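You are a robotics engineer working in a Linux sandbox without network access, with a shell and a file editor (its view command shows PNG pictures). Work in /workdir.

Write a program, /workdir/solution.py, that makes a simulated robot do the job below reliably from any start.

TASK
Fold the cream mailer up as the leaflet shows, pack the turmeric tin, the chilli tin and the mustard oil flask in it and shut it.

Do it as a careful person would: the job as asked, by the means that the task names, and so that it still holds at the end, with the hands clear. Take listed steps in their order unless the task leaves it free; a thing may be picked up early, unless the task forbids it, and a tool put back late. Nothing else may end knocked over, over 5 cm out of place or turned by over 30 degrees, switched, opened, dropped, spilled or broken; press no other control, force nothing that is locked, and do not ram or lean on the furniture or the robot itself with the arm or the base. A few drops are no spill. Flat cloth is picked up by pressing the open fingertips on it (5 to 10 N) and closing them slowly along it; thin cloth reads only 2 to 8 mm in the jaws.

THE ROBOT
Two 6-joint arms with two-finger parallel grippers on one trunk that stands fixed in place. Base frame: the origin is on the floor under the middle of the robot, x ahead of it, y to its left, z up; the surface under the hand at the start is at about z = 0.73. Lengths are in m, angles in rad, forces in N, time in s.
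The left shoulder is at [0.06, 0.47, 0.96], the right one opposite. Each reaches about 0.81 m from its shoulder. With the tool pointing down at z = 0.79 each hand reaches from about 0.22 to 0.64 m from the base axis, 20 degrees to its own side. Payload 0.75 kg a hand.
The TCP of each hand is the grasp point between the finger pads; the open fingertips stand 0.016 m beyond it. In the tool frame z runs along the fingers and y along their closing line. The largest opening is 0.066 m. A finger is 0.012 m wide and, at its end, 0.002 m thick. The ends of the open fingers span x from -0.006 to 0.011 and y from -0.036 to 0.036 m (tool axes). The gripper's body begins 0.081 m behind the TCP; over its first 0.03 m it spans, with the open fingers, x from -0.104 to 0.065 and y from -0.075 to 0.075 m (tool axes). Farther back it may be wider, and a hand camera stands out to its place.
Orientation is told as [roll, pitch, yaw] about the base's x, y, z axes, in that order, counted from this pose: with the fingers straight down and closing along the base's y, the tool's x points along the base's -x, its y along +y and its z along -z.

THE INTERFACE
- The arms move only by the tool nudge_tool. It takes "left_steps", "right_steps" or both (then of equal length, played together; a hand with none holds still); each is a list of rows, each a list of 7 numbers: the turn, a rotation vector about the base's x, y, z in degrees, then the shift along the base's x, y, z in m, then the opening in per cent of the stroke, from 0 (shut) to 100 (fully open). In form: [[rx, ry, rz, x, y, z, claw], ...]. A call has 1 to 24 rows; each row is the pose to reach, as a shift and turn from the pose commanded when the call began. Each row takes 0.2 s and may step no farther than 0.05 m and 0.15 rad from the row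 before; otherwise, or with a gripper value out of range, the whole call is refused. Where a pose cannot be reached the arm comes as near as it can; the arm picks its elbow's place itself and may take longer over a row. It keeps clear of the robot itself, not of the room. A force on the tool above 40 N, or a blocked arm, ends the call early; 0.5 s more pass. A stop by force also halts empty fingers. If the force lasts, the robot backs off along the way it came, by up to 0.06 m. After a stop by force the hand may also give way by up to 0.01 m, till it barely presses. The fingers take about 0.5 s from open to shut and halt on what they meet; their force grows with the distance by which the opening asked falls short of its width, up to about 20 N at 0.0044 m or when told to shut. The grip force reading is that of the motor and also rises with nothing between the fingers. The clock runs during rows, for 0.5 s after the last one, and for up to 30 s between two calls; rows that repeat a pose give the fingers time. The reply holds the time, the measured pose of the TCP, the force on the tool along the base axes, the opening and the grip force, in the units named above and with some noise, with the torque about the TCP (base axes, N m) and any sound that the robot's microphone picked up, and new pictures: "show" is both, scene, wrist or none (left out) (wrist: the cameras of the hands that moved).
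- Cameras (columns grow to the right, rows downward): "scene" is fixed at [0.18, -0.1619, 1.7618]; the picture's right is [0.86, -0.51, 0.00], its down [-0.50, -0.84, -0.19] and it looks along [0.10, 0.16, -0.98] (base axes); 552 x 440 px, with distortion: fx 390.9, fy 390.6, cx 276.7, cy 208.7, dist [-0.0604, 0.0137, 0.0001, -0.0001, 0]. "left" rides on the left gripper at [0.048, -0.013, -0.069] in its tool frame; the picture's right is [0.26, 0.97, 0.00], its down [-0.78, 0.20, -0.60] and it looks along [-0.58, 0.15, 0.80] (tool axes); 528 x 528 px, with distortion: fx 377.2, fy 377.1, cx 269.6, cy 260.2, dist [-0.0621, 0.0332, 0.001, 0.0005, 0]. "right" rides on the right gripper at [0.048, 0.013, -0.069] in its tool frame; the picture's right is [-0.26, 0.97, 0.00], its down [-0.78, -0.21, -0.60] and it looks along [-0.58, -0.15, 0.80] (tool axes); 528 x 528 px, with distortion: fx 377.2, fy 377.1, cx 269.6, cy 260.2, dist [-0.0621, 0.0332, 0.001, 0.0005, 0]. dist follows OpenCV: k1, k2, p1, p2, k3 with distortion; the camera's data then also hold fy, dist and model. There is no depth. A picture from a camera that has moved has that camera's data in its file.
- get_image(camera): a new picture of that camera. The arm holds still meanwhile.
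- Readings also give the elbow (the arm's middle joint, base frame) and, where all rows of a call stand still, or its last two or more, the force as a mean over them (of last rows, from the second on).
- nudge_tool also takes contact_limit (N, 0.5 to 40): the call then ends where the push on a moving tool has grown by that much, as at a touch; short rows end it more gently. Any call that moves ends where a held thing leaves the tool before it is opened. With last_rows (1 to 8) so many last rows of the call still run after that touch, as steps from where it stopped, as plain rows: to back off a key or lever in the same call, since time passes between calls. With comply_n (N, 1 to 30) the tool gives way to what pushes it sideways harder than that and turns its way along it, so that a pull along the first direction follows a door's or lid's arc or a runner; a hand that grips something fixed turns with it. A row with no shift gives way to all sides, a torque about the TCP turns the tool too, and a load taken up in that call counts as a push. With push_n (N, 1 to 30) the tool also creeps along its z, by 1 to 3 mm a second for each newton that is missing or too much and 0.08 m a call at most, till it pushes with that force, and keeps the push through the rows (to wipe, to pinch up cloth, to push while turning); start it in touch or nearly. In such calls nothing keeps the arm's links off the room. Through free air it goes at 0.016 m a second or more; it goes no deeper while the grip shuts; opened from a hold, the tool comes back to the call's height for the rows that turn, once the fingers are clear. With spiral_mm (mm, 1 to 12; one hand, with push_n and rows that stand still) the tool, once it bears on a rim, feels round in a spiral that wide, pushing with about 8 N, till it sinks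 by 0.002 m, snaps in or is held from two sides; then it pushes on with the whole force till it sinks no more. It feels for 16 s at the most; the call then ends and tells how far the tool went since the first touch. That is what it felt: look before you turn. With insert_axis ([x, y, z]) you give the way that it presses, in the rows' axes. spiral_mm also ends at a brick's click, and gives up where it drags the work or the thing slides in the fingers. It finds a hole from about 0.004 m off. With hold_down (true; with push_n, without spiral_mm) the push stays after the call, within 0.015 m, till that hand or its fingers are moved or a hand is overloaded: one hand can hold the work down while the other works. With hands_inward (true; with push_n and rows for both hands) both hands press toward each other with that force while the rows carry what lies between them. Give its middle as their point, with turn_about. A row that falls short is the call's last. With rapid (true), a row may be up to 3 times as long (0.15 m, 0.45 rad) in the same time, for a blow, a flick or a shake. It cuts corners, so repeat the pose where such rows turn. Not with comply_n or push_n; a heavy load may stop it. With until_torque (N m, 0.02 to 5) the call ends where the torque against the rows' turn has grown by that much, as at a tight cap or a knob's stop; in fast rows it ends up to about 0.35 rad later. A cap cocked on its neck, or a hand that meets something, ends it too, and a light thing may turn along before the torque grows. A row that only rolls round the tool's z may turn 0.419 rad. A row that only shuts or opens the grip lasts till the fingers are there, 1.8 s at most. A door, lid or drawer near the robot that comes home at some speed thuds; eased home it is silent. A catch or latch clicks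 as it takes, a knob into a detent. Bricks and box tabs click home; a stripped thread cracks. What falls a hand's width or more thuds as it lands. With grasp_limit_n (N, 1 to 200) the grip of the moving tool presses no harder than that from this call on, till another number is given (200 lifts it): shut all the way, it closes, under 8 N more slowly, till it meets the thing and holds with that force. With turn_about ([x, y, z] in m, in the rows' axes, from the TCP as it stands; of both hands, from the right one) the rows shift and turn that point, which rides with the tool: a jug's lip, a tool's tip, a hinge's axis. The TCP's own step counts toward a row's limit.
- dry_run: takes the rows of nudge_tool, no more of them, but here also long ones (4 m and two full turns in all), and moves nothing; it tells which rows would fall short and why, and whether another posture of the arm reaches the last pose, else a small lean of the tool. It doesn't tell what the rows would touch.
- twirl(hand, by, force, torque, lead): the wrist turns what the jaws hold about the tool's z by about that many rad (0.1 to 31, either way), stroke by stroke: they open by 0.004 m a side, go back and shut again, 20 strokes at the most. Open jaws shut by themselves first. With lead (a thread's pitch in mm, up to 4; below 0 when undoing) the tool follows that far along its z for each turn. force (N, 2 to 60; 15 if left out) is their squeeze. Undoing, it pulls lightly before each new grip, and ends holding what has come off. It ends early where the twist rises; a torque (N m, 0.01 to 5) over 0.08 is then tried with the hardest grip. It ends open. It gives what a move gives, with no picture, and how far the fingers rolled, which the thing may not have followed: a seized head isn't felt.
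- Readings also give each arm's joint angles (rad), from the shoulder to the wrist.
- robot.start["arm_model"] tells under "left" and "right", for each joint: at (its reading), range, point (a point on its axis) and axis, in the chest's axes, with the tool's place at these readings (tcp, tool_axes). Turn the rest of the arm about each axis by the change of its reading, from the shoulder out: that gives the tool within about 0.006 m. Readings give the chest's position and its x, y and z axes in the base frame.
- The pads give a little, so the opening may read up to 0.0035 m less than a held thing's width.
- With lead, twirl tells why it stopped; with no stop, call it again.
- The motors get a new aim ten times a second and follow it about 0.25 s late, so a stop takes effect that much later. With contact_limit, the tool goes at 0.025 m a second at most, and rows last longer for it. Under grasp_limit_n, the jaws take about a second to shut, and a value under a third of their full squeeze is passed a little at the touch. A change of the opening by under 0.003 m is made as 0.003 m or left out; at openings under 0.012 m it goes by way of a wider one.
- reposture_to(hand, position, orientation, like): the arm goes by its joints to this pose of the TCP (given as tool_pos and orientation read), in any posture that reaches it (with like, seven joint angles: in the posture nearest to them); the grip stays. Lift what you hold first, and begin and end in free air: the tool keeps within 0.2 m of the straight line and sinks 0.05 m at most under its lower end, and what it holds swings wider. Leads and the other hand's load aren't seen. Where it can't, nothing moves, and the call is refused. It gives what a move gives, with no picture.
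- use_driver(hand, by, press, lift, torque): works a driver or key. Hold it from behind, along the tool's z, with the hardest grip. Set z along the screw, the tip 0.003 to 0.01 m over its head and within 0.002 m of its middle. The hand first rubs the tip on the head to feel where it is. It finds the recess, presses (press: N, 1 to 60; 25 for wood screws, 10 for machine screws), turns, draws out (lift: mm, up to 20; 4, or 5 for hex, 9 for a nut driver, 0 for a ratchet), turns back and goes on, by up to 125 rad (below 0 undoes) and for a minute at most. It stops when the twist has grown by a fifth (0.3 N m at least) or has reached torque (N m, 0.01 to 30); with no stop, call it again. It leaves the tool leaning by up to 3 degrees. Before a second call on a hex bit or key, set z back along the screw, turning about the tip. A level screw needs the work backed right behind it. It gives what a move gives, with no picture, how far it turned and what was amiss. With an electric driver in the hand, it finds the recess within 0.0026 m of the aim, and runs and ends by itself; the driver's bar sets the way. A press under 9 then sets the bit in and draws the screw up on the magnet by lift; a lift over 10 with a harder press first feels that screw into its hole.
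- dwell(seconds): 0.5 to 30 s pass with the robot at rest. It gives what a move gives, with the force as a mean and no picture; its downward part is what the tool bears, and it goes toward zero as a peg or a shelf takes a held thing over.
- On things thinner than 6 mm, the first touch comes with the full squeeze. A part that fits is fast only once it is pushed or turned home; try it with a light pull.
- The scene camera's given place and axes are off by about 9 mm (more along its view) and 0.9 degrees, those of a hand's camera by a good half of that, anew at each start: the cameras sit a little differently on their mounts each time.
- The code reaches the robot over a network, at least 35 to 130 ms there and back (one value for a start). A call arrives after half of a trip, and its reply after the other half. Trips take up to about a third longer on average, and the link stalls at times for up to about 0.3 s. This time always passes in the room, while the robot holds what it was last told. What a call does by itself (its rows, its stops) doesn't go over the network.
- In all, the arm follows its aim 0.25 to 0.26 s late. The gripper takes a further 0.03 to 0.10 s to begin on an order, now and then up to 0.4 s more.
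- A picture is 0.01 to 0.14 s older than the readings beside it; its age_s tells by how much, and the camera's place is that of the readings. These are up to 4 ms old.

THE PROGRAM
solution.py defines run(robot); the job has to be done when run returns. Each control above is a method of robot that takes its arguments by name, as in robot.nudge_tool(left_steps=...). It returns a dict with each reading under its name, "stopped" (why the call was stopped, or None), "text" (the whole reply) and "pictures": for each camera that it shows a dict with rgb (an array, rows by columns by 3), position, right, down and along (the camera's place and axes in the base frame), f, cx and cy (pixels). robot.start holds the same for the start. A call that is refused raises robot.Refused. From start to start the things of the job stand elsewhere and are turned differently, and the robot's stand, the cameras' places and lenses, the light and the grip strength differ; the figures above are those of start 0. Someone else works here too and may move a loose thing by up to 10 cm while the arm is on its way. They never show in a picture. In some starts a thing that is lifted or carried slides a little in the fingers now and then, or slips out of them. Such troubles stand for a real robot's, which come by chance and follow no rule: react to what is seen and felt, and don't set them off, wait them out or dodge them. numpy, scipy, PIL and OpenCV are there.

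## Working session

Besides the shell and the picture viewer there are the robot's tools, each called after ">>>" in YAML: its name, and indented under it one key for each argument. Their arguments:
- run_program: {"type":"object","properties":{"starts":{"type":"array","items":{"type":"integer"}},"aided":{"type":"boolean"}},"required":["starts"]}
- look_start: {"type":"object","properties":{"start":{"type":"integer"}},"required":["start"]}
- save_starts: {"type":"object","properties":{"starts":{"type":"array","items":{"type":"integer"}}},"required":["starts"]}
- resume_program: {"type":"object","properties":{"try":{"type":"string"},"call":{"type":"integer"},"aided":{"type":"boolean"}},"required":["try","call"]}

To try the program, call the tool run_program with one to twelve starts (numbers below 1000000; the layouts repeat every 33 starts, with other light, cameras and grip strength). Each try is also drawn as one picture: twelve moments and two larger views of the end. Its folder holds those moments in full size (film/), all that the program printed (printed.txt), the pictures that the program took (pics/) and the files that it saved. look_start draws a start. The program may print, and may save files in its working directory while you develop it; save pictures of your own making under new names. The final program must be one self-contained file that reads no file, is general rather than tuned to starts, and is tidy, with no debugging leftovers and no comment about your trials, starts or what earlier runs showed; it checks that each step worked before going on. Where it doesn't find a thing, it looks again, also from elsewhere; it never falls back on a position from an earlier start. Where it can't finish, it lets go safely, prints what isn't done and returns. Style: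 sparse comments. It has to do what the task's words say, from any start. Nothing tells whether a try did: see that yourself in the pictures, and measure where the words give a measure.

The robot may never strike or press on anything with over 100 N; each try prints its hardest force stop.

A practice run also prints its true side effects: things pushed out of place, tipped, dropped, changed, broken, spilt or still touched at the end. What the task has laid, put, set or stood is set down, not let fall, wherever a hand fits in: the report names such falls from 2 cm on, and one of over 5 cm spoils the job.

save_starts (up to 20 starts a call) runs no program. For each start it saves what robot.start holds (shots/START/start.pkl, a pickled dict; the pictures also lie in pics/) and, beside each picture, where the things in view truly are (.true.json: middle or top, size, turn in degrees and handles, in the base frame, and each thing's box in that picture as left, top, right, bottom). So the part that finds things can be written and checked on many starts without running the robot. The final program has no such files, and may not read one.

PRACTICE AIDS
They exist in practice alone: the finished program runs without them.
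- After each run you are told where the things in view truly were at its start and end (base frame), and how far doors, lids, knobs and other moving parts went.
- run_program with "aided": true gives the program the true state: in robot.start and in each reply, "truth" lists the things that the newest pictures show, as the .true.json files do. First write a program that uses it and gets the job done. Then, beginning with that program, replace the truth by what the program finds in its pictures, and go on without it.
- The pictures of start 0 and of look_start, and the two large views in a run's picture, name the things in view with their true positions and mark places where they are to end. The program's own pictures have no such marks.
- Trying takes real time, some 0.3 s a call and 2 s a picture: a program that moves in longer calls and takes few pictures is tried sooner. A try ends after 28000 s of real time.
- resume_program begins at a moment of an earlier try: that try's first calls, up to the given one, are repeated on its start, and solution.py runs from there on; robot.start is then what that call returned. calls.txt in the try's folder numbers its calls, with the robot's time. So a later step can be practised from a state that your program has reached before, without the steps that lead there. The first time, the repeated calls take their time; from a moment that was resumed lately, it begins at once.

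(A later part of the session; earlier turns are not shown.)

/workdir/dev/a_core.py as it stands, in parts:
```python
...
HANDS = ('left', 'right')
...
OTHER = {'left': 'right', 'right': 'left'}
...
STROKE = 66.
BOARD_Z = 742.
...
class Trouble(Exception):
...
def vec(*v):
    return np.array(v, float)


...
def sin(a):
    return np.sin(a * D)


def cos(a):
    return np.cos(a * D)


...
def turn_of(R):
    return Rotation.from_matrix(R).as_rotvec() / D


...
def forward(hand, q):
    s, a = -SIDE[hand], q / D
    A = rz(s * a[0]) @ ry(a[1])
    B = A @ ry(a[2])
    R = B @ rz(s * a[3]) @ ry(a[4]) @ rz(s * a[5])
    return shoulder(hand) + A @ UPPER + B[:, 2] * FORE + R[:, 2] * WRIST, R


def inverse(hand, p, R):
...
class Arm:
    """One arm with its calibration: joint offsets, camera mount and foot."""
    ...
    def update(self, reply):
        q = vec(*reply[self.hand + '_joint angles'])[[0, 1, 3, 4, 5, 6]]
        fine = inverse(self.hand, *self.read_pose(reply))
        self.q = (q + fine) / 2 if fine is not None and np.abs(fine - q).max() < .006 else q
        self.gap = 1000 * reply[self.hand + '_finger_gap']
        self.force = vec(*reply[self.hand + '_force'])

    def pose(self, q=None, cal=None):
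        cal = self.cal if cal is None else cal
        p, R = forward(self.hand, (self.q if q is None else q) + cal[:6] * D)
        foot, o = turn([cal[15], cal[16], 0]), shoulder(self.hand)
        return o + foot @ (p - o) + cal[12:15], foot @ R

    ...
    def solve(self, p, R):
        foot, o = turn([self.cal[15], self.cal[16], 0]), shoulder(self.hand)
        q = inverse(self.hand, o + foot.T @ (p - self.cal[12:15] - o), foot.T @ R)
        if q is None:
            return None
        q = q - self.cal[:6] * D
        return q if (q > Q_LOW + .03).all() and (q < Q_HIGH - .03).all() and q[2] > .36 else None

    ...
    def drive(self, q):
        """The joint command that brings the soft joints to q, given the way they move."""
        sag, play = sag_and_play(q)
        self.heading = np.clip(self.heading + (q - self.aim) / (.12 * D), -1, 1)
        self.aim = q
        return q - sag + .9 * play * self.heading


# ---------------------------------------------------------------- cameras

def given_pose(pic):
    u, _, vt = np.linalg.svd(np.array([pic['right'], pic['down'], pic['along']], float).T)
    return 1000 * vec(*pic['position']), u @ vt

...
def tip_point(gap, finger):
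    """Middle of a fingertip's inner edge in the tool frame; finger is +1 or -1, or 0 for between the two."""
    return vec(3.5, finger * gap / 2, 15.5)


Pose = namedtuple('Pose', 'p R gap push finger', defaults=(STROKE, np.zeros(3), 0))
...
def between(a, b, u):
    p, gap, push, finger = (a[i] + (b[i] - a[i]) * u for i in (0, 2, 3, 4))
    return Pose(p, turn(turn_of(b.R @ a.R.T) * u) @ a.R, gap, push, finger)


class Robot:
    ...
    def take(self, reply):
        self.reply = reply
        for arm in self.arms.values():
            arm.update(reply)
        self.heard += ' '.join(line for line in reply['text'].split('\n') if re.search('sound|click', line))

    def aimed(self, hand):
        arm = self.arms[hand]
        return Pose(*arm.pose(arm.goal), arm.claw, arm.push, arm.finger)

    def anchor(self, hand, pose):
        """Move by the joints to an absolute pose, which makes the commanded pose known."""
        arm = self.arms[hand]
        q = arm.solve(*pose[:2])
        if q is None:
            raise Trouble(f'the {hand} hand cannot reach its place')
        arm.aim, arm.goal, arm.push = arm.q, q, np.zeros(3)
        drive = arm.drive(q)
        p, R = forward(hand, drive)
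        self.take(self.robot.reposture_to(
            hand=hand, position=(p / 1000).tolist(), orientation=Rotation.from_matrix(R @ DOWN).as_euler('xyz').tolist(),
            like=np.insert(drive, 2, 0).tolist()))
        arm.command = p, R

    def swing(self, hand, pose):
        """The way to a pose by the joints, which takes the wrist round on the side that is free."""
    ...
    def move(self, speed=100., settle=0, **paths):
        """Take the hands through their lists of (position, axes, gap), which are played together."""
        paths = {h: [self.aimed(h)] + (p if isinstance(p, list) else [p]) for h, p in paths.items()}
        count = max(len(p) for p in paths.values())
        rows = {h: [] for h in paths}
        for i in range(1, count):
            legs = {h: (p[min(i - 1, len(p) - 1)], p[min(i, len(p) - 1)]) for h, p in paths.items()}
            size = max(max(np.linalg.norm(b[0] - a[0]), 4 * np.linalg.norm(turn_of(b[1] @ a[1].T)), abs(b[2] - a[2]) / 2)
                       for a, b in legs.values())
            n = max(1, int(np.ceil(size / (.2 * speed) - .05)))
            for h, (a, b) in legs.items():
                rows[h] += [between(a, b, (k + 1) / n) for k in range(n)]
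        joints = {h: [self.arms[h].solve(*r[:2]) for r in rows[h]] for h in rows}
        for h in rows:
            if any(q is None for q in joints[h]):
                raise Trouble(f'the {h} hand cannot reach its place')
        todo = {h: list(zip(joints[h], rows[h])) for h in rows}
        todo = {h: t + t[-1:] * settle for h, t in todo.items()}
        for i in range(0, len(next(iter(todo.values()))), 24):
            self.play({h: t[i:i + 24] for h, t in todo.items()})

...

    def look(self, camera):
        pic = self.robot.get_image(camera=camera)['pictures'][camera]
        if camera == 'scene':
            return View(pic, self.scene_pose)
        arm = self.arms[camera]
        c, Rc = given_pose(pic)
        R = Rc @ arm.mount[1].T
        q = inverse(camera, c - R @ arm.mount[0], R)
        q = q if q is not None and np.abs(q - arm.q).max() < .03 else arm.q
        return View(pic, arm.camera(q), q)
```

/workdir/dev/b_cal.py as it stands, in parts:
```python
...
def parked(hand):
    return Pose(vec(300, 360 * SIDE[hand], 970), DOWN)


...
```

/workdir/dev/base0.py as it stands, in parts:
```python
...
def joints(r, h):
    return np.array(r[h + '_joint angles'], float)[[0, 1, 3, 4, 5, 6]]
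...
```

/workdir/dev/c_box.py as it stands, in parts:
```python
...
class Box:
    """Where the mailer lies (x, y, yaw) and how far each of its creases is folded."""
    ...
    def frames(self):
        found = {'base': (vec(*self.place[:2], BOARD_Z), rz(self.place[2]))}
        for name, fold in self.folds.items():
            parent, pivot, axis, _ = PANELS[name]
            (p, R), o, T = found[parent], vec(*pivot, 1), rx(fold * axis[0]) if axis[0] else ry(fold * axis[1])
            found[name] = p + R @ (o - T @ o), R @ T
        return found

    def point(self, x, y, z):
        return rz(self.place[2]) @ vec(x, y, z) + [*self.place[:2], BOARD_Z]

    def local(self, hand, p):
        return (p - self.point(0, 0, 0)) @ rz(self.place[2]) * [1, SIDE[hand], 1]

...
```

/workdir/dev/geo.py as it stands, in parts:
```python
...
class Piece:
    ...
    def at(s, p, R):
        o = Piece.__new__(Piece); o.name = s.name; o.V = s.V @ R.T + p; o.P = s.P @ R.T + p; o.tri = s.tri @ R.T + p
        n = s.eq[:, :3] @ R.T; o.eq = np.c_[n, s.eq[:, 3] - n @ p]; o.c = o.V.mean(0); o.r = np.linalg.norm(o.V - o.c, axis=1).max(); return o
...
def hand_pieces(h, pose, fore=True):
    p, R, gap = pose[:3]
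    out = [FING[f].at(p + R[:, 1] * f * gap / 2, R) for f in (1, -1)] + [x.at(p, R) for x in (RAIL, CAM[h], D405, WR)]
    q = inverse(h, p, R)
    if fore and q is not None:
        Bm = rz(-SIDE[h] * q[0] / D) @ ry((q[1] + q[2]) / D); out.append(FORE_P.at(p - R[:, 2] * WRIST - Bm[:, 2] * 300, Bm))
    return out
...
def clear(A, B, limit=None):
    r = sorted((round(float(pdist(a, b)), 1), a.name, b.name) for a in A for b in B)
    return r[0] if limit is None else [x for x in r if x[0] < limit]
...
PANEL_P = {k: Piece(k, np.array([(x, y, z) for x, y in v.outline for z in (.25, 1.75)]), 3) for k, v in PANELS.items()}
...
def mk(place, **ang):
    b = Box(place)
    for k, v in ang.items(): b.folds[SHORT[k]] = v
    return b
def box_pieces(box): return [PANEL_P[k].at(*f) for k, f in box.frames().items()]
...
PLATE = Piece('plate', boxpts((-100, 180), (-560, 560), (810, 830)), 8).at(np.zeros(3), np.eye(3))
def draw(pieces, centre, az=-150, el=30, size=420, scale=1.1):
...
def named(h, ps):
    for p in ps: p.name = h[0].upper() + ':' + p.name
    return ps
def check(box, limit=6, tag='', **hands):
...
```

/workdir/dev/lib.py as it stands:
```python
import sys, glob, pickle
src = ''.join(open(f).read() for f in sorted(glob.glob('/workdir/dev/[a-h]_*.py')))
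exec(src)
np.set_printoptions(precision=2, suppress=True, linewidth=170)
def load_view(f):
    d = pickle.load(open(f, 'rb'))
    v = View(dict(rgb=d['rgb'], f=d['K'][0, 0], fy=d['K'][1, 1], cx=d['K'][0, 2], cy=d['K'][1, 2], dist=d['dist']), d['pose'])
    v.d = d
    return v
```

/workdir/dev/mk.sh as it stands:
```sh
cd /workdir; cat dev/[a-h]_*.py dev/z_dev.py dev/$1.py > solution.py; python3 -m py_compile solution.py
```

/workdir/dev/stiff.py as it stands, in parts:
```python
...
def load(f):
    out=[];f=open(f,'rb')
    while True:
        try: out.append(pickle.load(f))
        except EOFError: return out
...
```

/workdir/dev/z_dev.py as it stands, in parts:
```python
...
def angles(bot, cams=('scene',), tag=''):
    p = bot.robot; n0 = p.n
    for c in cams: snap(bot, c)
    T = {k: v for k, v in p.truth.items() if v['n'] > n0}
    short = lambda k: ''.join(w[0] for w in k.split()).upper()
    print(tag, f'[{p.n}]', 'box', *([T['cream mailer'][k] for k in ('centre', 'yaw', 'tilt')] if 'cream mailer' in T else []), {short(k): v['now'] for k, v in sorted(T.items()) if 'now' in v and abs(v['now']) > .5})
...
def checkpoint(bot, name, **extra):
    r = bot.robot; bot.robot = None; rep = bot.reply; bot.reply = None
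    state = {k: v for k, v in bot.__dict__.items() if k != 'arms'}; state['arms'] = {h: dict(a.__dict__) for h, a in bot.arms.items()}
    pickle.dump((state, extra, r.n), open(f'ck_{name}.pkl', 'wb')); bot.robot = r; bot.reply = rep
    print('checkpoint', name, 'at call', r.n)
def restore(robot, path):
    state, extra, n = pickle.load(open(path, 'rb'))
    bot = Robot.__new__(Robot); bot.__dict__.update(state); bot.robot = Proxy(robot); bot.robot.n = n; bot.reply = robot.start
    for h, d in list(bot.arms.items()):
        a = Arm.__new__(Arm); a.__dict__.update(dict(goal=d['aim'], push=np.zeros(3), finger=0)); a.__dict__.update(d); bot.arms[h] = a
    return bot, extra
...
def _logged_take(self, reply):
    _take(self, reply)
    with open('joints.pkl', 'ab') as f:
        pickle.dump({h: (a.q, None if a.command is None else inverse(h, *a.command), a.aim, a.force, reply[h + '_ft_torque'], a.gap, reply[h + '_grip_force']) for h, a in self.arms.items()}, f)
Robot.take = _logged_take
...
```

View /tmp/a.png

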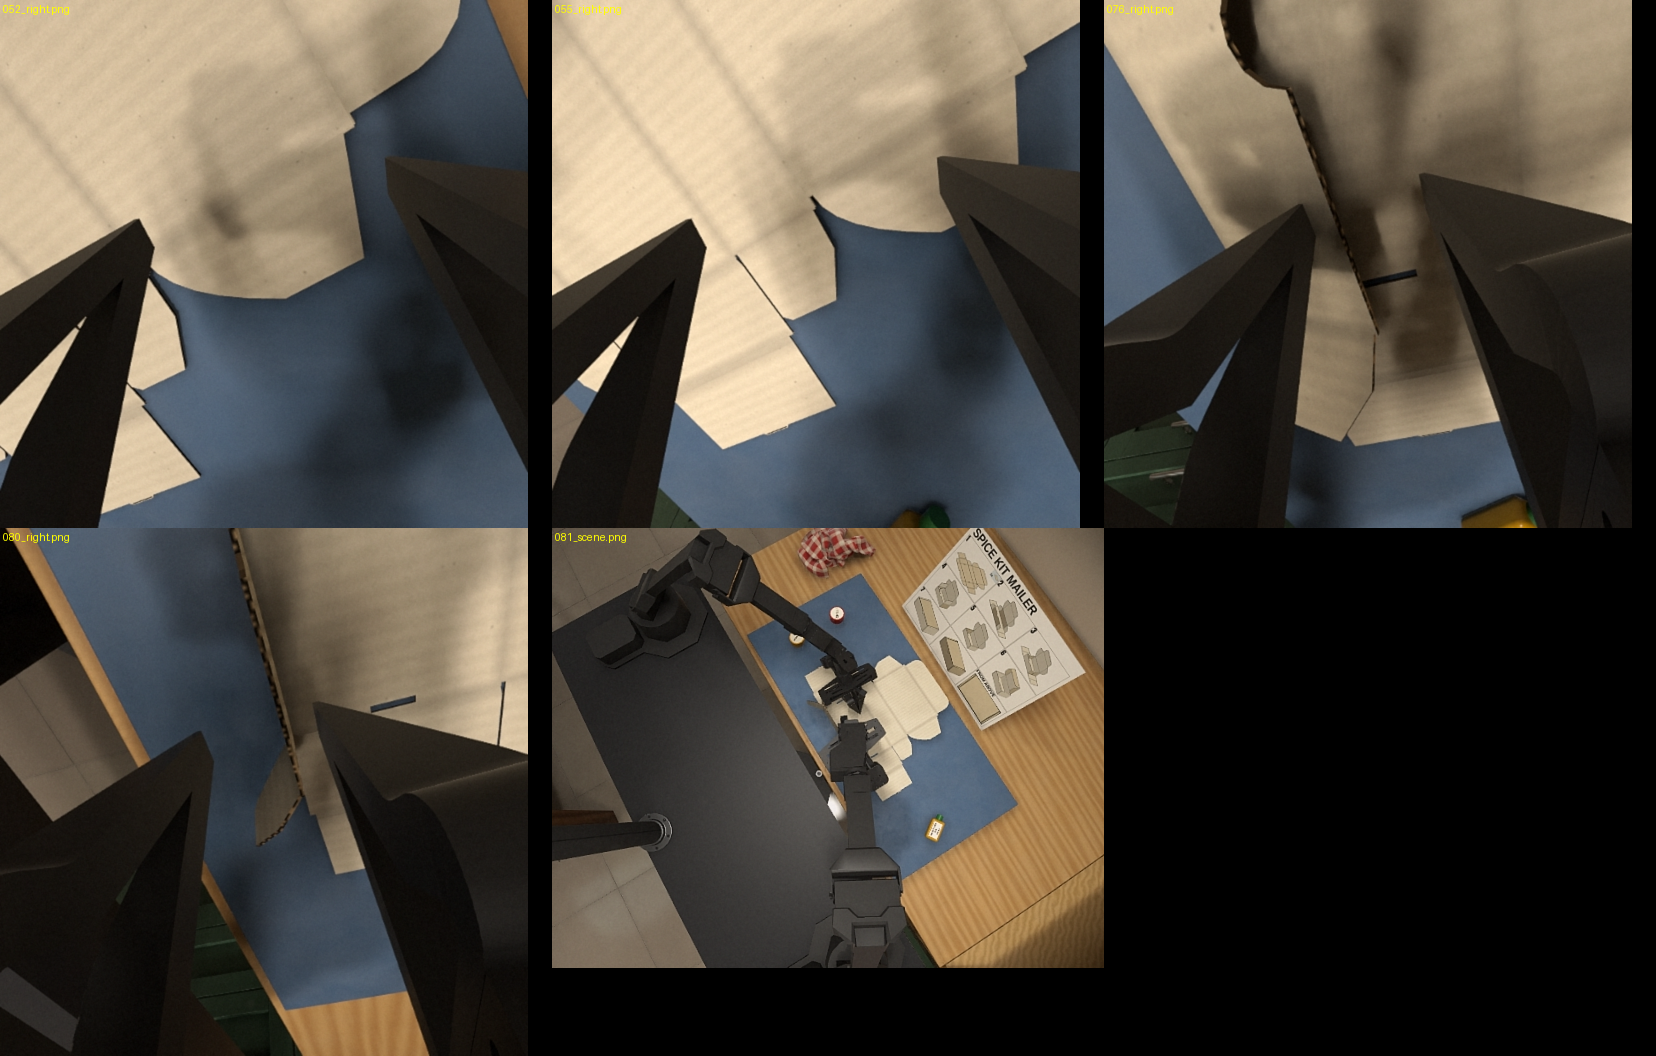

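```bash
cd /workdir/dev && cat > f_steps.py <<'EOF'


# ---------------------------------------------------------------- folding

UP = vec(0, 0, 1)
REST = (-20, 135, 170), (0, -40, 90)
Rim = namedtuple('Rim', 'hinge way radius normal slant finger push lift')


class Folder:
    def __init__(self, bot, box):
        self.bot, self.box, self.pose = bot, box, box.pose

    def go(self, speed=150, settle=0, **paths):
        """Swing each hand to the first pose of its path, and go on straight through the others."""
        paths = {h: p if isinstance(p, list) else [p] for h, p in paths.items()}
        self.bot.move(speed, settle, **{h: self.bot.swing(h, p[0]) + p[1:] for h, p in paths.items()})

    def rest(self):
        self.go(settle=1, **{h: self.pose(h, *REST, STROKE) for h in HANDS})

    def holder(self, hand, x, y, slant, press):
        """Poses of the shut fingertips over, and on, the place where they hold the blank down."""
        def held(above=0, brace=(0, 0, 0)):
            return self.pose(hand, (x, y, 2 + above), slant, push=(0, 0, 0) if above else vec(*brace) - press * UP)
        return held

    def on_rim(self, hand, rim, fold, lip=0, out=0, push=0, down=0):
        """An open finger's inner face against a flap's free edge, its tip lip below that edge."""
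        along, across = rim.way * cos(fold) + UP * sin(fold), UP * cos(fold) - rim.way * sin(fold)
        inward = rim.way * (rim.normal @ rim.way) - rim.normal - along * (rim.normal @ rim.way)
        return self.pose(hand, rim.hinge + along * rim.radius + rim.normal * out - UP * lip, rim.slant, STROKE, rim.finger,
                         push * inward - down * UP + (rim.lift * across if fold else 0))

    def pry(self, hand, rim, held, top):
        """Raise a flat flap by friction on its edge, let it spring back onto a lip, then take it by that lip."""
        bot, other = self.bot, OTHER[hand]

        def edge(*args, **more):
            return self.on_rim(hand, rim, *args, **more)

        def braced(push):
            return held(0, .7 * push * rim.normal * [1, -1, 1])

        bot.move(80, **{hand: [edge(0, -6, 7), edge(0, 0, 7, down=3)], other: [held(6), held()]})
        ramp = np.linspace(0, rim.push, 2 + int(rim.push / 3))
        bot.move(25, 1, **{hand: [edge(0, push=f, down=3) for f in ramp], other: [braced(f) for f in ramp]})
        bot.move(60 + rim.radius / 3, **{hand: [edge(0, -1, push=rim.push)] + [edge(a, push=rim.push) for a in (12, 24, 34)]})
        bot.move(100, **{hand: [edge(34), edge(32, 0, 14), edge(16, 0, 12), edge(0, -4, 7), edge(0, -.5, 4)], other: held()})
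        ramp = ramp * .7
        bot.move(30, 1, **{hand: [edge(0, -.5, push=f) for f in ramp], other: [braced(f) for f in ramp]})
        folds = np.linspace(600 / rim.radius, top, 7)
        easing = ramp[-1] * np.clip((60 - folds) / 25, 0, 1)
        bot.move(60 + rim.radius / 3, **{hand: [edge(a, 7 + a / 25, push=f) for a, f in zip(folds, easing)],
                                         other: [braced(f) for f in easing]})

    def raise_back(self, hand):
        other = OTHER[hand]
        rim = Rim(vec(51, 93, 0), vec(1, 0, 0), 144.2, vec(.943, .332, 0), (1, -15.5, 109.5), -1, 3.5, 1.2)
        held = self.holder(other, -20, 10, (0, -30, 90), 15)
        self.go(**{hand: self.on_rim(hand, rim, 0, -50, 7), other: held(50)})
        self.pry(hand, rim, held, 80)
        self.box.folds['back'] = 36
        self.bot.move(150, **{hand: [self.on_rim(hand, rim, a, 10) for a in (65, 50)] + [
            self.on_rim(hand, rim, 32, 0, 15), self.on_rim(hand, rim, 42, -40, 30)], other: [held()] * 3 + [held(60)]})

    def fold_front(self, hand):
        bot, other = self.bot, OTHER[hand]
        rim = Rim(vec(-51, 20, 0), vec(-1, 0, 0), 52.1, vec(-1, 0, 0), (2, 0, 90), 1, 9, 3)
        held = self.holder(other, 25, 30, (0, -36, 90), 20)

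        def face(fold, gap, push=0):
            across = vec(sin(fold), 0, cos(fold))
            return self.pose(hand, vec(-51 - 42 * cos(fold), 40, 1 + 42 * sin(fold)) - across, rim.slant, gap, 1, push * across)

        self.go(**{hand: self.on_rim(hand, rim, 0, -50, 7), other: held(50)})
        self.pry(hand, rim, held, 75)
        bot.move(70, **{hand: [face(a, gap, 4) for a, gap in ((92, 50), (110, 40), (125, 30), (138, 30), (147, 30))]})
        bot.wait(10)
        self.box.folds['front'] = 87
        bot.move(100, **{hand: [face(a, 30) for a in (125, 100, 75)] + [self.pose(hand, (-66, 40, 85), rim.slant, 30, 1)],
                         other: [held()] * 3 + [held(40)]})

    def fold_back(self, hand):
        bot, other, now = self.bot, OTHER[hand], self.box.folds['back']
        held = self.holder(other, -12, 132, (0, -36, 90), 15)

        def behind(fold, r, y, off=0, push=0):
            across = vec(-sin(fold), 0, cos(fold))
            tip = vec(51 + r * cos(fold), y, 1 + r * sin(fold)) - across * (1.5 + off)
            return self.pose(hand, tip, (-10, np.interp(fold, (60, 140), (-22, -10)), 90), push=push * across)

        self.go(**{hand: [behind(now + 8, 190, 150, 30), behind(now, 158, 104, 12)], other: [held(60), held(6), held()]})
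        arc = [(a, 134, 104, 7) for a in np.linspace(now + 8, 90, 4)] + [(105, 126, 98, 3), (120, 110, 85, 1), (133, 88, 70, 0)]
        bot.move(130, **{hand: [behind(now, 142, 104, 12)] + [behind(*a) for a in arc]})
        bot.move(50, **{hand: [behind(141, 75, 60, 0, 2), behind(148, 70, 55, 0, 2.5)]})
        bot.wait(10)
        self.box.folds['back'] = 87
        bot.move(150, **{hand: [behind(*a) for a in arc[:3:-1]] + [behind(85, 134, 104, 7), behind(80, 150, 165, 7)]})
        bot.move(150, **{other: held(60)})
EOF
python3 - <<'EOF'
s=open('/workdir/dev/a_core.py').read()
s=s.replace('''    def look(self, camera):''','''    def wait(self, seconds):
        self.take(self.robot.dwell(seconds=seconds))

    def look(self, camera):''')
open('/workdir/dev/a_core.py','w').write(s)
EOF
cat > mock.py <<'EOF'
# offline dry run (exec after lib.py and geo.py)
START = pickle.load(open('/workdir/shots/0/start.pkl', 'rb'))
class Mock(Robot):
    def __init__(s, box, start=None):
        class R: start = START
        Robot.__init__(s, R); s.box = box; s.log = []; s.t = 0; s.n = 0; s.items = []
        for h in HANDS:
            p = start[h] if start else parked(h); a = s.arms[h]; a.goal = a.aim = a.q = a.solve(*p[:2]); a.claw = p.gap; a.command = p[:2]
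    def play(s, todo):
        s.n += 1
        for i in range(len(next(iter(todo.values())))):
            for h, items in todo.items():
                q, row = items[i]; a = s.arms[h]
                dq = np.abs(q - a.goal).max()
                if dq > .3: print('  JUMP', s.n, h, (q - a.goal).round(2))
                a.goal = a.q = q; a.claw = a.gap = row.gap; a.push = row.push; a.finger = row.finger
            s.t += .2; s.log.append((s.n, {h: s.aimed(h) for h in HANDS}, s.box.place.copy(), dict(s.box.folds), sys._getframe(2).f_code.co_name + ':' + str(sys._getframe(2).f_lineno)))
        s.t += .65
    def wait(s, t): s.t += t + .1
    def report(s, limit=5, every=1, skip=()):
        for n, grp in itertools.groupby(s.log, lambda e: e[0]):
            grp = list(grp); worst = {}; q5 = 9; q6 = 0
            for k, (_, poses, place, folds, tag) in enumerate(grp):
                if k % every and k != len(grp) - 1: continue
                b = Box(place); b.folds = folds; BP = box_pieces(b) + s.items; flat = {k for k, f in b.frames().items() if f[1][2, 2] > .999}
                HP = {h: named(h, hand_pieces(h, p)) for h, p in poses.items()}; out = clear(HP['left'], HP['right'], limit + 8)
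                for h in HP:
                    out += clear(HP[h], BP + [PLATE], limit) + [x for x in [(p.V[:, 2].min() - BOARD_Z, p.name, 'board') for p in HP[h][2:]] if x[0] < limit]
                    q = inverse(h, *poses[h][:2]); q5 = min(q5, q[4]); q6 = max(q6, abs(q[5]))
                for d, a, c in out:
                    if a[2:3] == 'f' and (c in flat or c in skip): continue
                    if d < worst.get((a, c), (99,))[0]: worst[a, c] = d, k
            txt = '; '.join(f'{d:.0f} {a}/{c}@{k}' for (a, c), (d, k) in sorted(worst.items(), key=lambda e: e[1]))
            if txt or q5 < .3 or q6 > 2.9: print(n, tag, f'({len(grp)}) q5 {q5:.2f} q6 {q6:.2f}', txt)
        print('time', round(s.t, 1), 'calls', s.n); s.log = []
    def picture(s, entry, **kw):
        _, poses, place, folds, _ = entry; b = Box(place); b.folds = folds
        return draw(box_pieces(b) + s.items + sum((hand_pieces(h, p) for h, p in poses.items()), []), b.point(0, 0, 60), **kw)
EOF
cat > /tmp/p3.py <<'EOF'
for f in ('lib','geo','mock'): exec(open(f'/workdir/dev/{f}.py').read())
box=Box((348,-20,0)); bot=Mock(box); F=Folder(bot,box)
F.rest(); F.raise_back('right'); F.rest(); bot.report()
F.fold_front('right'); F.rest(); bot.report()
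F.fold_back('right'); F.rest(); bot.report()
EOF
time python3 /tmp/p3.py
```

```text
9 raise_back:641 (8) q5 0.45 q6 2.52 2 R:f+1/right wing@4
time 23.7 calls 10
18 fold_front:655 (6) q5 0.49 q6 2.62 5 L:cam/R:cam@5
19 fold_front:658 (6) q5 0.49 q6 2.64 2 R:f-1/front@1
time 52.7 calls 20
22 fold_back:672 (14) q5 0.47 q6 2.21 4 R:f-1/right wing@0
24 fold_back:676 (10) q5 0.47 q6 2.21 -14 R:rail/lid@0; -12 R:rail/tuck@0; -10 R:rail/right wing@0; 1 R:f+1/right wing@5
time 76.5 calls 26
real	0m2.087s
user	0m2.083s
sys	0m0.078s
```

```bash
cd /workdir/dev && cat >> z_dev.py <<'EOF'
TRACE = dict(cams=None, box=None)
def _trace(bot, what):
    if TRACE['cams'] is None: return
    box = TRACE['box']; fr = sys._getframe(2)
    if fr.f_code.co_name == 'go': fr = fr.f_back
    print(f"{fr.f_code.co_name[:10]} t{bot.reply['t']:.0f}", *[f"{h[0].upper()} {box.local(h, tip(bot, h, round(a.finger))).round(0).astype(int).tolist()} g{a.gap:.0f} F{a.force.round(0).astype(int).tolist()}".replace(', ', ',') for h, a in bot.arms.items()], end=' ')
    angles(bot, TRACE['cams']) if TRACE['cams'] and fr.f_code.co_name != 'rest' else print(f'[{bot.robot.n}]')
_move, _wait = Robot.move, Robot.wait
def _m(self, *a, **k):
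    try: _move(self, *a, **k)
    finally: _trace(self, 'move')
def _w(self, *a, **k): _wait(self, *a, **k); _trace(self, 'wait')
Robot.move, Robot.wait = _m, _w
def rest_look(F, name=None):
    F.rest(); angles(F.bot, ('left', 'right', 'scene'), 'REST')
    if name: checkpoint(F.bot, name, place=F.box.place, folds=F.box.folds)
def resume(robot, path, cams=('scene',)):
    bot, ex = restore(robot, '/workdir/runs/' + path); box = Box(ex['place']); box.folds.update(ex.get('folds', {}))
    TRACE.update(cams=cams, box=box); return Folder(bot, box)
EOF
cat > e9.py <<'EOF'
def run(robot):
    F = resume(robot, '006_start0/ck_cal.pkl', ['right'])
    rest_look(F); F.raise_back('right'); rest_look(F, 'a')
    F.fold_front('right'); rest_look(F, 'b')
    F.fold_back('right'); rest_look(F, 'c')
EOF
sh mk.sh e9
```

```text
(no output)
```

>>> resume_program:
  try: "006_start0"
  call: 33
  aided: true

```text
start 0: the program crashed; ended at 66 s after 20 calls; force stops 0; side effects: kit box is still touched; kit box right dust is still touched; picture: runs/027_start0/film.png
truly, at the start (base frame, m): cream mailer middle [0.348, -0.02, 0.743], turned -90.0 degrees; turmeric tin middle [0.337, 0.279, 0.755], turned 24.0 degrees; cream mailer inside top [0.352, -0.02, 0.744], turned -90.0 degrees; chilli tin middle [0.468, 0.283, 0.755], turned 62.0 degrees; mustard oil flask middle [0.382, -0.343, 0.752], turned 34.0 degrees; cream mailer left inner wall middle [0.348, 0.153, 0.743], turned to -0.0 degrees (shut 90.0, open 0.0); cream mailer left wall top middle [0.348, 0.125, 0.743], turned to -0.0 degrees (shut 90.0, open 0.0); cream mailer left outer wall middle [0.348, 0.097, 0.743], turned to 0.0 degrees (shut 90.0, open 0.0); cream mailer right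 outer wall middle [0.348, -0.137, 0.743], turned to 0.0 degrees (shut 90.0, open 0.0); cream mailer left front ear middle [0.273, 0.09, 0.743], turned to -0.0 degrees (shut 90.0, open 0.0); cream mailer right wall top middle [0.348, -0.165, 0.743], turned to -0.0 degrees (shut 90.0, open 0.0); cream mailer right front ear middle [0.273, -0.13, 0.743], turned to -0.0 degrees (shut 90.0, open 0.0); cream mailer right inner wall middle [0.348, -0.193, 0.743], turned to -0.0 degrees (shut 90.0, open 0.0); cream mailer right back ear middle [0.423, -0.13, 0.743], turned to 0.0 degrees (shut 90.0, open 0.0); cream mailer left back ear middle [0.423, 0.09, 0.743], turned to 0.0 degrees (shut 90.0, open 0.0); cream mailer front wall middle [0.271, -0.02, 0.743], turned to 0.0 degrees (shut 90.0, open 0.0)
truly, at the end (base frame, m): cream mailer middle [0.348, -0.02, 0.743], turned -90.0 degrees; turmeric tin middle [0.337, 0.279, 0.755], turned 24.0 degrees; cream mailer inside top [0.352, -0.02, 0.744], turned -90.0 degrees; chilli tin middle [0.468, 0.283, 0.755], turned 62.0 degrees; mustard oil flask middle [0.382, -0.343, 0.752], turned 34.0 degrees; cream mailer front wall middle [0.271, -0.02, 0.743], turned to 0.1 degrees (shut 90.0, open 0.0); cream mailer right lid wing middle [0.422, -0.122, 0.838], turned to 6.0 degrees (shut 90.0, open 0.0); cream mailer back wall middle [0.413, -0.021, 0.765], turned to 57.1 degrees (shut 90.0, open 0.0); blue styling board middle [0.413, -0.02, 0.736], turned -90.0 degrees; cream mailer tuck flap middle [0.42, -0.021, 0.909], turned to 0.3 degrees (shut 90.0, open 0.0); cream mailer left outer wall middle [0.348, 0.097, 0.743], turned to 0.0 degrees (shut 90.0, open 0.0); cream mailer left front ear middle [0.273, 0.09, 0.743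], turned to 0.0 degrees (shut 90.0, open 0.0); cream mailer lid middle [0.424, -0.021, 0.836], turned to 36.2 degrees (shut 90.0, open 0.0); cream mailer left back ear middle [0.413, 0.09, 0.763], turned to 0.0 degrees (shut 90.0, open 0.0); cream mailer left wall top middle [0.349, 0.125, 0.743], turned to -0.0 degrees (shut 90.0, open 0.0); cream mailer right back ear middle [0.412, -0.131, 0.763], turned to 0.0 degrees (shut 90.0, open 0.0)
truly, parts that move: cream mailer left inner wall turns from 90 (shut) to 0 (open) degrees: -0 at the start, -0 to -0 on the way, -0 at the end; cream mailer left wall top turns from 90 (shut) to 0 (open) degrees: -0 at the start, -0 to -0 on the way, -0 at the end; cream mailer left outer wall turns from 90 (shut) to 0 (open) degrees: 0 at the start, 0 to 0 on the way, 0 at the end; cream mailer right outer wall turns from 90 (shut) to 0 (open) degrees: 0 at the start, 0 to 0 on the way, 0 at the end; cream mailer left front ear turns from 90 (shut) to 0 (open) degrees: -0 at the start, -0 to -0 on the way, 0 at the end; cream mailer right wall top turns from 90 (shut) to 0 (open) degrees: -0 at the start, -0 to -0 on the way, -0 at the end; cream mailer right front ear turns from 90 (shut) to 0 (open) degrees: -0 at the start, -0 to -0 on the way, 0 at the end; cream mailer right inner wall turns from 90 (shut) to 0 (open) degrees: -0 at the start, -0 to -0 on the way, -0 at the end
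0,53] g0 F[-4,3,1] R [202,94,51] g66 F[-4,-3,0]  [39] box [0.348, -0.02, 0.743] -90.0 0 {}
pry t56 L [-22,11,5] g0 F[0,2,24] R [201,96,2] g66 F[0,-1,9]  [41] box [0.348, -0.02, 0.743] -90.0 0 {}
pry t58 L [-22,12,5] g0 F[-10,6,18] R [196,93,2] g66 F[8,2,4]  [43] box [0.348, -0.02, 0.743] -90.0 0 {}
pry t60 L [-22,12,5] g0 F[-7,5,16] R [164,88,78] g66 F[4,3,-2]  [45] box [0.348, -0.02, 0.743] -90.0 0 {'BW': 2.3, 'L': -1.8}
pry t62 L [-22,11,5] g0 F[1,0,22] R [201,93,5] g66 F[1,0,1]  [47] box [0.348, -0.02, 0.743] -90.0 0 {'BW': 2.3, 'L': -1.8}
pry t63 L [-22,11,5] g0 F[-7,5,18] R [196,92,2] g66 F[8,1,-2]  [49] box [0.348, -0.02, 0.743] -90.0 0 {'BW': 2.3, 'L': -1.9}
pry t66 L [-22,11,5] g0 F[-1,3,25] R [77,93,133] g66 F[4,3,-1]  [51] box [0.348, -0.02, 0.743] -90.0 0 {'BW': 56.9, 'L': 36.2, 'RLW': 6.0}
raise_back t66 L [-22,11,5] g0 F[-1,3,25] R [77,93,133] g66 F[4,3,-1]  [52] box [0.348, -0.02, 0.743] -90.0 0 {'BW': 57.1, 'L': 36.2, 'RLW': 6.0}
Traceback (most recent call last):
  File "solution.py", line 754, in run
    rest_look(F); F.raise_back('right'); rest_look(F, 'a')
                  ~~~~~~~~~~~~^^^^^^^^^
  File "solution.py", line 641, in raise_back
    self.bot.move(150, **{hand: [self.on_rim(hand, rim, a, 10) for a in (65, 50)] + [
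    ~~~~~~~~~~~~~^^^^^^^^^^^^^^^^^^^^^^^^^^^^^^^^^^^^^^^^^^^^^^^^^^^^^^^^^^^^^^^^^^^^
  File "solution.py", line 742, in _m
    try: _move(self, *a, **k)
         ~~~~~^^^^^^^^^^^^^^^
  File "solution.py", line 411, in move
    self.play({h: t[i:i + 24] for h, t in todo.items()})
    ~~~~~~~~~^^^^^^^^^^^^^^^^^^^^^^^^^^^^^^^^^^^^^^^^^^^
  File "solution.py", line 425, in play
    self.take(self.robot.nudge_tool(**steps))
              ~~~~~~~~~~~~~~~~~~~~~^^^^^^^^^
  File "solution.py", line 688, in call
    r = f(**kw); s.n += 1
Refused: row 7 steps farther than a row can; nothing moved
```

```bash
cd /workdir/dev && python3 - <<'EOF'
s=open('a_core.py').read()
a=s.index("        todo = {h: list(zip(joints[h], rows[h])) for h in rows}"); b=s.index("    def wait(self")
s=s[:a]+'''        orders = [{h: self.arms[h].command for h in rows}]
        for i in range(len(next(iter(rows.values())))):
            now = {h: self.arms[h].order(joints[h][i], rows[h][i]) for h in rows}
            last = orders[-1]
            n = 1 + int(max(max(np.linalg.norm(now[h].p - last[h].p) / 49, np.linalg.norm(turn_of(now[h].R @ last[h].R.T)) / 8.5)
                            for h in rows))
            orders += [{h: between(last[h], now[h], (k + 1) / n) for h in rows} for k in range(n)]
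        orders = orders[1:] + orders[-1:] * settle
        for i in range(0, len(orders), 24):
            self.play(orders[i:i + 24])

    def play(self, orders):
        steps = {}
        for h in orders[0]:
            first, self.arms[h].command = self.arms[h].command, orders[-1][h]
            steps[h + '_steps'] = [[*turn_of(o[h].R @ first.R.T).tolist(), *((o[h].p - first.p) / 1000).tolist(),
                                    float(np.clip(100 * o[h].gap / STROKE, 0, 100))] for o in orders]
        self.take(self.robot.nudge_tool(**steps))
        short = [line for line in self.reply['text'].split('\\n') if re.search(r'\\brow \\d', line)]
        if self.reply['stopped'] or short:
            raise Trouble(f"a move ended early: {self.reply['stopped'] or short[0]}")

'''+s[b:]
s=s.replace("        arm.command = p, R\n","        arm.command = Pose(p, R, arm.claw)\n")
s=s.replace('''        return q - sag + .9 * play * self.heading
''','''        return q - sag + .9 * play * self.heading

    def order(self, q, pose):
        """The pose to command so that the hand comes to the given one, with the push that it asks for."""
        give = self.give(q, pose.p + pose.R @ tip_point(pose.gap, pose.finger), pose.push) if pose.push.any() else 0
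        self.goal, self.claw, self.push, self.finger = q, pose.gap, pose.push, pose.finger
        return Pose(*forward(self.hand, self.drive(q + give)), pose.gap)
''')
open('a_core.py','w').write(s)
s=open('z_dev.py').read()
s=s.replace("a.__dict__.update(d); bot.arms[h] = a","a.__dict__.update(d); bot.arms[h] = a; a.command = Pose(*a.command[:2], a.claw)")
s=s.replace("inverse(h, *a.command)","inverse(h, *a.command[:2])")
open('z_dev.py','w').write(s)
s=open('mock.py').read()
a=s.index("    def play(s, todo):"); b=s.index("    def wait(s, t)")
s=s[:a]+'''            a.order = s.spy(a)
    def spy(s, a):
        def order(q, row):
            if np.abs(q - a.goal).max() > .3: print('  JUMP', s.n, a.hand, (q - a.goal).round(2))
            out = Arm.order(a, q, row); a.q = q; a.gap = row.gap; s.pending.setdefault(a.hand, []).append(row); return out
        return order
    def move(s, *a, **k):
        s.pending = {}; s.n += 1; fr = sys._getframe(1); fr = fr.f_back if fr.f_code.co_name == 'go' else fr
        Robot.move(s, *a, **k)
        for i in range(len(next(iter(s.pending.values())))):
            s.log.append((s.n, {h: s.pending[h][i] if h in s.pending else s.aimed(h) for h in HANDS}, s.box.place.copy(), dict(s.box.folds), fr.f_code.co_name))
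    def play(s, orders):
        for h in orders[0]: s.arms[h].command = orders[-1][h]
        s.t += .65 + .2 * len(orders)
'''+s[b:]
s=s.replace("a.command = p[:2]","a.command = p")
open('mock.py','w').write(s)
EOF
cat >> geo.py <<'EOF'
def touch(box, part, make, lo=-5, hi=40, hand='right'):
    """smallest offset at which the fingers of make(offset) are clear of the part"""
    B = [PANEL_P[k].at(*box.frames()[k]) for k in ([part] if isinstance(part, str) else part)]
    for _ in range(10):
        m = (lo + hi) / 2
        if clear(hand_pieces(hand, make(m), False)[:2], B)[0] > 0: hi = m
        else: lo = m
    return hi
EOF
cat > /tmp/p4.py <<'EOF'
for f in ('lib','geo','mock'): exec(open(f'/workdir/dev/{f}.py').read())
for place in ((348,-20,0),(398,-20,0)):
  for th,r,y,sl in ((13,167,58,(8,-48,90)),(20,167,58,(8,-48,90)),(40,167,60,(5,-48,90)),(60,167,62,(0,-45,90)),(90,167,64,(-8,-38,90)),(110,165,64,(-8,-30,90)),(130,160,64,(-5,-25,90)),(153,160,64,(0,-20,90))):
    b=mk(place,BW=th-8,L=12,FW=87)
    mkp=lambda off: b.pose('right', vec(51+r*cos(th),y,1+r*sin(th))-off*vec(-sin(th),0,cos(th)), sl)
    o=touch(b,['tuck','lid'],mkp); o2=touch(b,['right wing'],mkp)
    check(b,tag=f'{th} off {o:.1f} wing {o2:.1f} z {b.local("right",mkp(o).p)[2]:.0f}',left=b.pose('left',(-12,132,2),(0,-36,90)), right=mkp(o))
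EOF
python3 /tmp/p4.py
```

```text
13 off 40.0 wing -5.0 z 7 L[2.1 1.4 0.5 0.9] R[1.1 1.1 0.8 1.2] -10 R:d405/board; -6 R:f-1/tuck; -4 R:f+1/tuck; 0 R:f-1/lid; 4 R:f-1/right wing
20 off 40.0 wing -5.0 z 28 L[2.1 1.4 0.5 0.9] R[1.1 1.1 0.8 1.3] -6 R:f-1/tuck; -3 R:f+1/tuck; 5 R:f-1/lid
40 off 40.0 wing -5.0 z 85 L[2.1 1.4 0.5 0.9] R[1.2 1.  0.8 1.4] -3 R:f-1/tuck
60 off 27.0 wing -5.0 z 141 L[2.1 1.4 0.5 0.9] R[1.4 0.9 0.9 1.5] 0 R:f-1/tuck
90 off 5.5 wing -5.0 z 178 L[2.1 1.4 0.5 0.9] R[1.6 0.8 1.  1.8] 0 R:f-1/tuck; 5 R:f+1/tuck
110 off 2.8 wing -5.0 z 169 L[2.1 1.4 0.5 0.9] R[1.7 0.6 0.9 1.9] 0 R:f-1/tuck; 2 R:f+1/tuck; 3 L:cam/left wing
130 off 3.2 wing -5.0 z 138 L[2.1 1.4 0.5 0.9] R[1.9 0.5 0.8 2.1] 0 R:f-1/tuck; 1 R:f+1/tuck; 5 R:f+1/lid; 5 R:f-1/lid
153 off 2.8 wing -5.0 z 89 L[2.1 1.4 0.5 0.9] R[2.  0.4 0.5 2.3] 0 R:f-1/tuck; 1 R:f+1/tuck; 6 R:f+1/lid
13 off 40.0 wing -5.0 z 7 L[1.9 1.2 0.5 1.1] R[0.7 0.9 0.9 1.5] -99 right/UNREACH; -10 R:d405/board; -6 R:f-1/tuck; -4 R:f+1/tuck; 0 R:f-1/lid; 4 R:f-1/right wing
20 off 40.0 wing -5.0 z 28 L[1.9 1.2 0.5 1.1] R[0.7 0.9 0.9 1.5] -99 right/UNREACH; -6 R:f-1/tuck; -3 R:f+1/tuck; 5 R:f-1/lid
40 off 40.0 wing -5.0 z 85 L[1.9 1.2 0.5 1.1] R[0.9 0.9 1.  1.5] -3 R:f-1/tuck
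60 off 27.0 wing -5.0 z 141 L[1.9 1.2 0.5 1.1] R[1.  0.8 1.  1.6] 0 R:f-1/tuck
90 off 5.5 wing -5.0 z 178 L[1.9 1.2 0.5 1.1] R[1.4 0.7 1.1 1.8] 0 R:f-1/tuck; 5 R:f+1/tuck
110 off 2.8 wing -5.0 z 169 L[1.9 1.2 0.5 1.1] R[1.5 0.6 1.  1.9] 0 R:f-1/tuck; 2 R:f+1/tuck; 3 L:cam/left wing
130 off 3.2 wing -5.0 z 138 L[1.9 1.2 0.5 1.1] R[1.7 0.5 0.8 2. ] 0 R:f-1/tuck; 1 R:f+1/tuck; 5 R:f+1/lid; 5 R:f-1/lid
153 off 2.8 wing -5.0 z 89 L[1.9 1.2 0.5 1.1] R[1.9 0.4 0.6 2.2] 0 R:f-1/tuck; 1 R:f+1/tuck; 6 R:f+1/lid
```

```bash
cd /workdir/dev && python3 - <<'EOF'
s=open('f_steps.py').read()
a=s.index("    def pry(self")
s=s[:a]+'''    def bite(self, hand, rim, held, push, lip, top):
        """Raise a flap that lies flat, or nearly, by friction on its edge."""
        bot, other = self.bot, OTHER[hand]

        def edge(*args, **more):
            return self.on_rim(hand, rim, *args, **more)

        def braced(force):
            return held(0, .7 * force * rim.normal * [1, -1, 1])

        bot.move(80, **{hand: [edge(0, -6, 7), edge(0, 0, 6, down=3)], other: held()})
        ramp = np.linspace(0, push, 2 + int(push / 3))
        bot.move(30, 1, **{hand: [edge(0, push=f, down=3) for f in ramp], other: [braced(f) for f in ramp]})
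        folds = np.linspace(60 * lip / rim.radius, top, 2 + int(top / 14))
        easing = push * np.clip((62 - folds) / 25, 0, 1)
        bot.move(60 + rim.radius / 2, **{hand: [edge(a, lip - 1, push=f) for a, f in zip(folds, easing)],
                                         other: [braced(f) for f in easing]})

    def let_go(self, hand, rim, held, fold):
        """Draw the finger off the raised edge, and round it down to the board."""
        path = [self.on_rim(hand, rim, a, 0, 13) for a in np.linspace(fold - 3, 8, 3)]
        self.bot.move(130, **{hand: path, OTHER[hand]: held()})

    def fold_front(self, hand):
        bot, other = self.bot, OTHER[hand]
        rim = Rim(vec(-51, 20, 0), vec(-1, 0, 0), 52.1, vec(-1, 0, 0), (2, 0, 90), 1, 3)
        held = self.holder(other, 25, 30, (0, -36, 90), 20)

        def face(fold, gap, push=0):
            across = vec(sin(fold), 0, cos(fold))
            return self.pose(hand, vec(-51 - 42 * cos(fold), 42, 1 + 42 * sin(fold)) - across, rim.slant, gap, 1, push * across)

        self.go(**{hand: self.on_rim(hand, rim, 0, -45, 7), other: [held(60), held(12)]})
        self.bite(hand, rim, held, 9, 0, 33)
        self.let_go(hand, rim, held, 33)
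        self.bite(hand, rim, held, 6.5, 8, 75)
        bot.move(70, **{hand: [face(a, gap, 4) for a, gap in ((92, 50), (110, 40), (125, 30), (138, 30), (147, 30))]})
        bot.wait(10)
        bot.move(100, **{hand: [face(a, 30) for a in (125, 100, 75)] + [self.pose(hand, (-66, 42, 85), rim.slant, 30, 1)],
                         other: [held()] * 3 + [held(40)]})
        self.box.folds['front'] = 87

    def loosen_back(self, hand):
        other = OTHER[hand]
        held = self.holder(other, -10, 10, (0, -25, 90), 18)
        self.go(**{hand: self.on_rim(hand, LID_RIM, 0, -45, 7), other: [held(80), held(12)]})
        self.bite(hand, LID_RIM, held, 4.5, 0, 34)
        self.let_go(hand, LID_RIM, held, 34)
        self.bite(hand, LID_RIM, held, 3.5, 3, 50)
        self.bot.move(130, **{hand: [self.on_rim(hand, LID_RIM, 44, 0, 14), self.on_rim(hand, LID_RIM, 35, 0, 22)], other: held()})
        self.box.folds['back'] = 15

    def fold_back(self, hand):
        bot, other, now = self.bot, OTHER[hand], self.box.folds['back']
        held = self.holder(other, -12, 132, (0, -36, 90), 15)
        lip = min(18, 66 * np.tan(now * D))

        def edge(*args, **more):
            return self.on_rim(hand, LID_RIM, *args, **more)

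        def behind(fold, r, y, spin, push=0):
            across = vec(-sin(fold), 0, cos(fold))
            return self.pose(hand, vec(51 + r * cos(fold), y, 1 + r * sin(fold)) - across, (0, -12, spin), STROKE, -1, push * across)

        first = self.holder(other, -10, 10, (0, -25, 90), 18)
        self.go(**{hand: [edge(now + 10, 0, 20), edge(now, lip, 12)], other: [first(70), held(70), held(25)]})
        bot.move(60, **{hand: [edge(now, lip, 3), edge(now, lip, push=2)], other: [held(5), held()]})
        arc = [(100, 133, 94, 107), (115, 132, 96, 100), (128, 128, 98, 92), (140, 118, 100, 85)]
        folds = np.linspace(now, 86, 7)[1:]
        bot.move(130, **{hand: [edge(a, np.interp(a, (now, 65), (lip, 8)), push=np.interp(a, (25, 45), (2, 0))) for a in folds]
                         + [behind(*a) for a in arc]})
        bot.move(50, **{hand: behind(151, 112, 100, 82, 1.3)})
        bot.wait(10)
        bot.move(150, **{hand: [behind(*a) for a in arc[::-1]] + [edge(84, 8), edge(78, 8, 10), edge(78, -75, 10)]})
        self.box.folds['back'] = 87
        bot.move(150, **{hand: self.pose(hand, (50, 190, 200), (0, -25, 95), STROKE), other: held(60)})
'''
s=s.replace("finger push lift')","finger lift')\nLID_RIM = Rim(vec(51, 93, 0), vec(1, 0, 0), 144.2, vec(.943, .332, 0), (1, -15.5, 109.5), -1, 1.2)")
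open('f_steps.py','w').write(s)
EOF
cat > /tmp/p3.py <<'EOF'
for f in ('lib','geo','mock'): exec(open(f'/workdir/dev/{f}.py').read())
for pl in ((348,-20,0),(398,-20,0)):
  box=Box(pl); bot=Mock(box); F=Folder(bot,box)
  F.rest(); F.fold_front('right'); F.rest(); bot.report()
  F.loosen_back('right'); bot.report()
  F.fold_back('right'); F.rest(); bot.report()
for th,r,y,spin in [(100, 133, 94, 107), (115, 132, 96, 100), (128, 128, 98, 92), (140, 118, 100, 85),(151,112,100,82)]:
  b=mk(pl,BW=th-5,L=8,FW=87); across = vec(-sin(th), 0, cos(th))
  check(b,tag=th,left=b.pose('left',(-12,132,2),(0,-36,90)),right=b.pose('right', vec(51 + r * cos(th), y, 1 + r * sin(th)) - across, (0, -12, spin), STROKE, -1))
EOF
python3 /tmp/p3.py
```

```text
10 fold_front (6) q5 0.49 q6 2.62 7 L:cam/R:cam@5
time 33.3 calls 12
time 48.6 calls 21
22 fold_back (10) q5 0.49 q6 2.40 -1 R:f-1/lid@7; 1 R:f-1/right wing@7
23 fold_back (3) q5 0.47 q6 2.38 -1 R:f-1/lid@0; 1 R:f+1/right wing@2; 2 R:f-1/right wing@0; 4 R:f+1/lid@2
24 fold_back (20) q5 0.47 q6 2.62 -1 R:f+1/right wing@0
time 74.8 calls 28
10 fold_front (6) q5 0.59 q6 2.53 7 L:cam/R:cam@5
time 33.5 calls 12
time 48.8 calls 21
22 fold_back (10) q5 0.56 q6 2.40 -1 R:f-1/lid@7; 1 R:f-1/right wing@7
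23 fold_back (3) q5 0.54 q6 2.39 -1 R:f-1/lid@0; 1 R:f+1/right wing@2; 2 R:f-1/right wing@0; 4 R:f+1/lid@2
24 fold_back (20) q5 0.54 q6 2.55 -1 R:f+1/right wing@0
time 75.0 calls 28
100 L[1.9 1.2 0.5 1.1] R[1.5 0.2 1.  2.5] -1 R:f+1/right wing; 5 R:f+1/lid
115 L[1.9 1.2 0.5 1.1] R[1.7 0.2 0.9 2.5] -0 R:f+1/right wing; 2 L:cam/left wing
128 L[1.9 1.2 0.5 1.1] R[1.8 0.2 0.8 2.3] -1 R:f+1/right wing
140 L[1.9 1.2 0.5 1.1] R[1.9 0.2 0.7 2.2] -1 R:f+1/right wing
151 L[1.9 1.2 0.5 1.1] R[1.9 0.2 0.7 2.1] -1 R:f+1/right wing; 6 R:f+1/right front ear
```

```bash
cd /workdir/dev && sed -i 's/self.holder(other, -12, 132, (0, -36, 90), 15)/self.holder(other, -12, 138, (0, -39, 90), 15)/' f_steps.py && cat > e9.py <<'EOF'
def run(robot):
    F = resume(robot, '006_start0/ck_cal.pkl', ['right'])
    rest_look(F); F.fold_front('right'); rest_look(F, 'a')
    F.loosen_back('right'); F.box.folds['back'] = F.bot.robot.truth['back wall']['now']; checkpoint(F.bot, 'b', place=F.box.place, folds=F.box.folds)
    F.fold_back('right'); rest_look(F, 'c')
EOF
sh mk.sh e9
```

```text
(no output)
```

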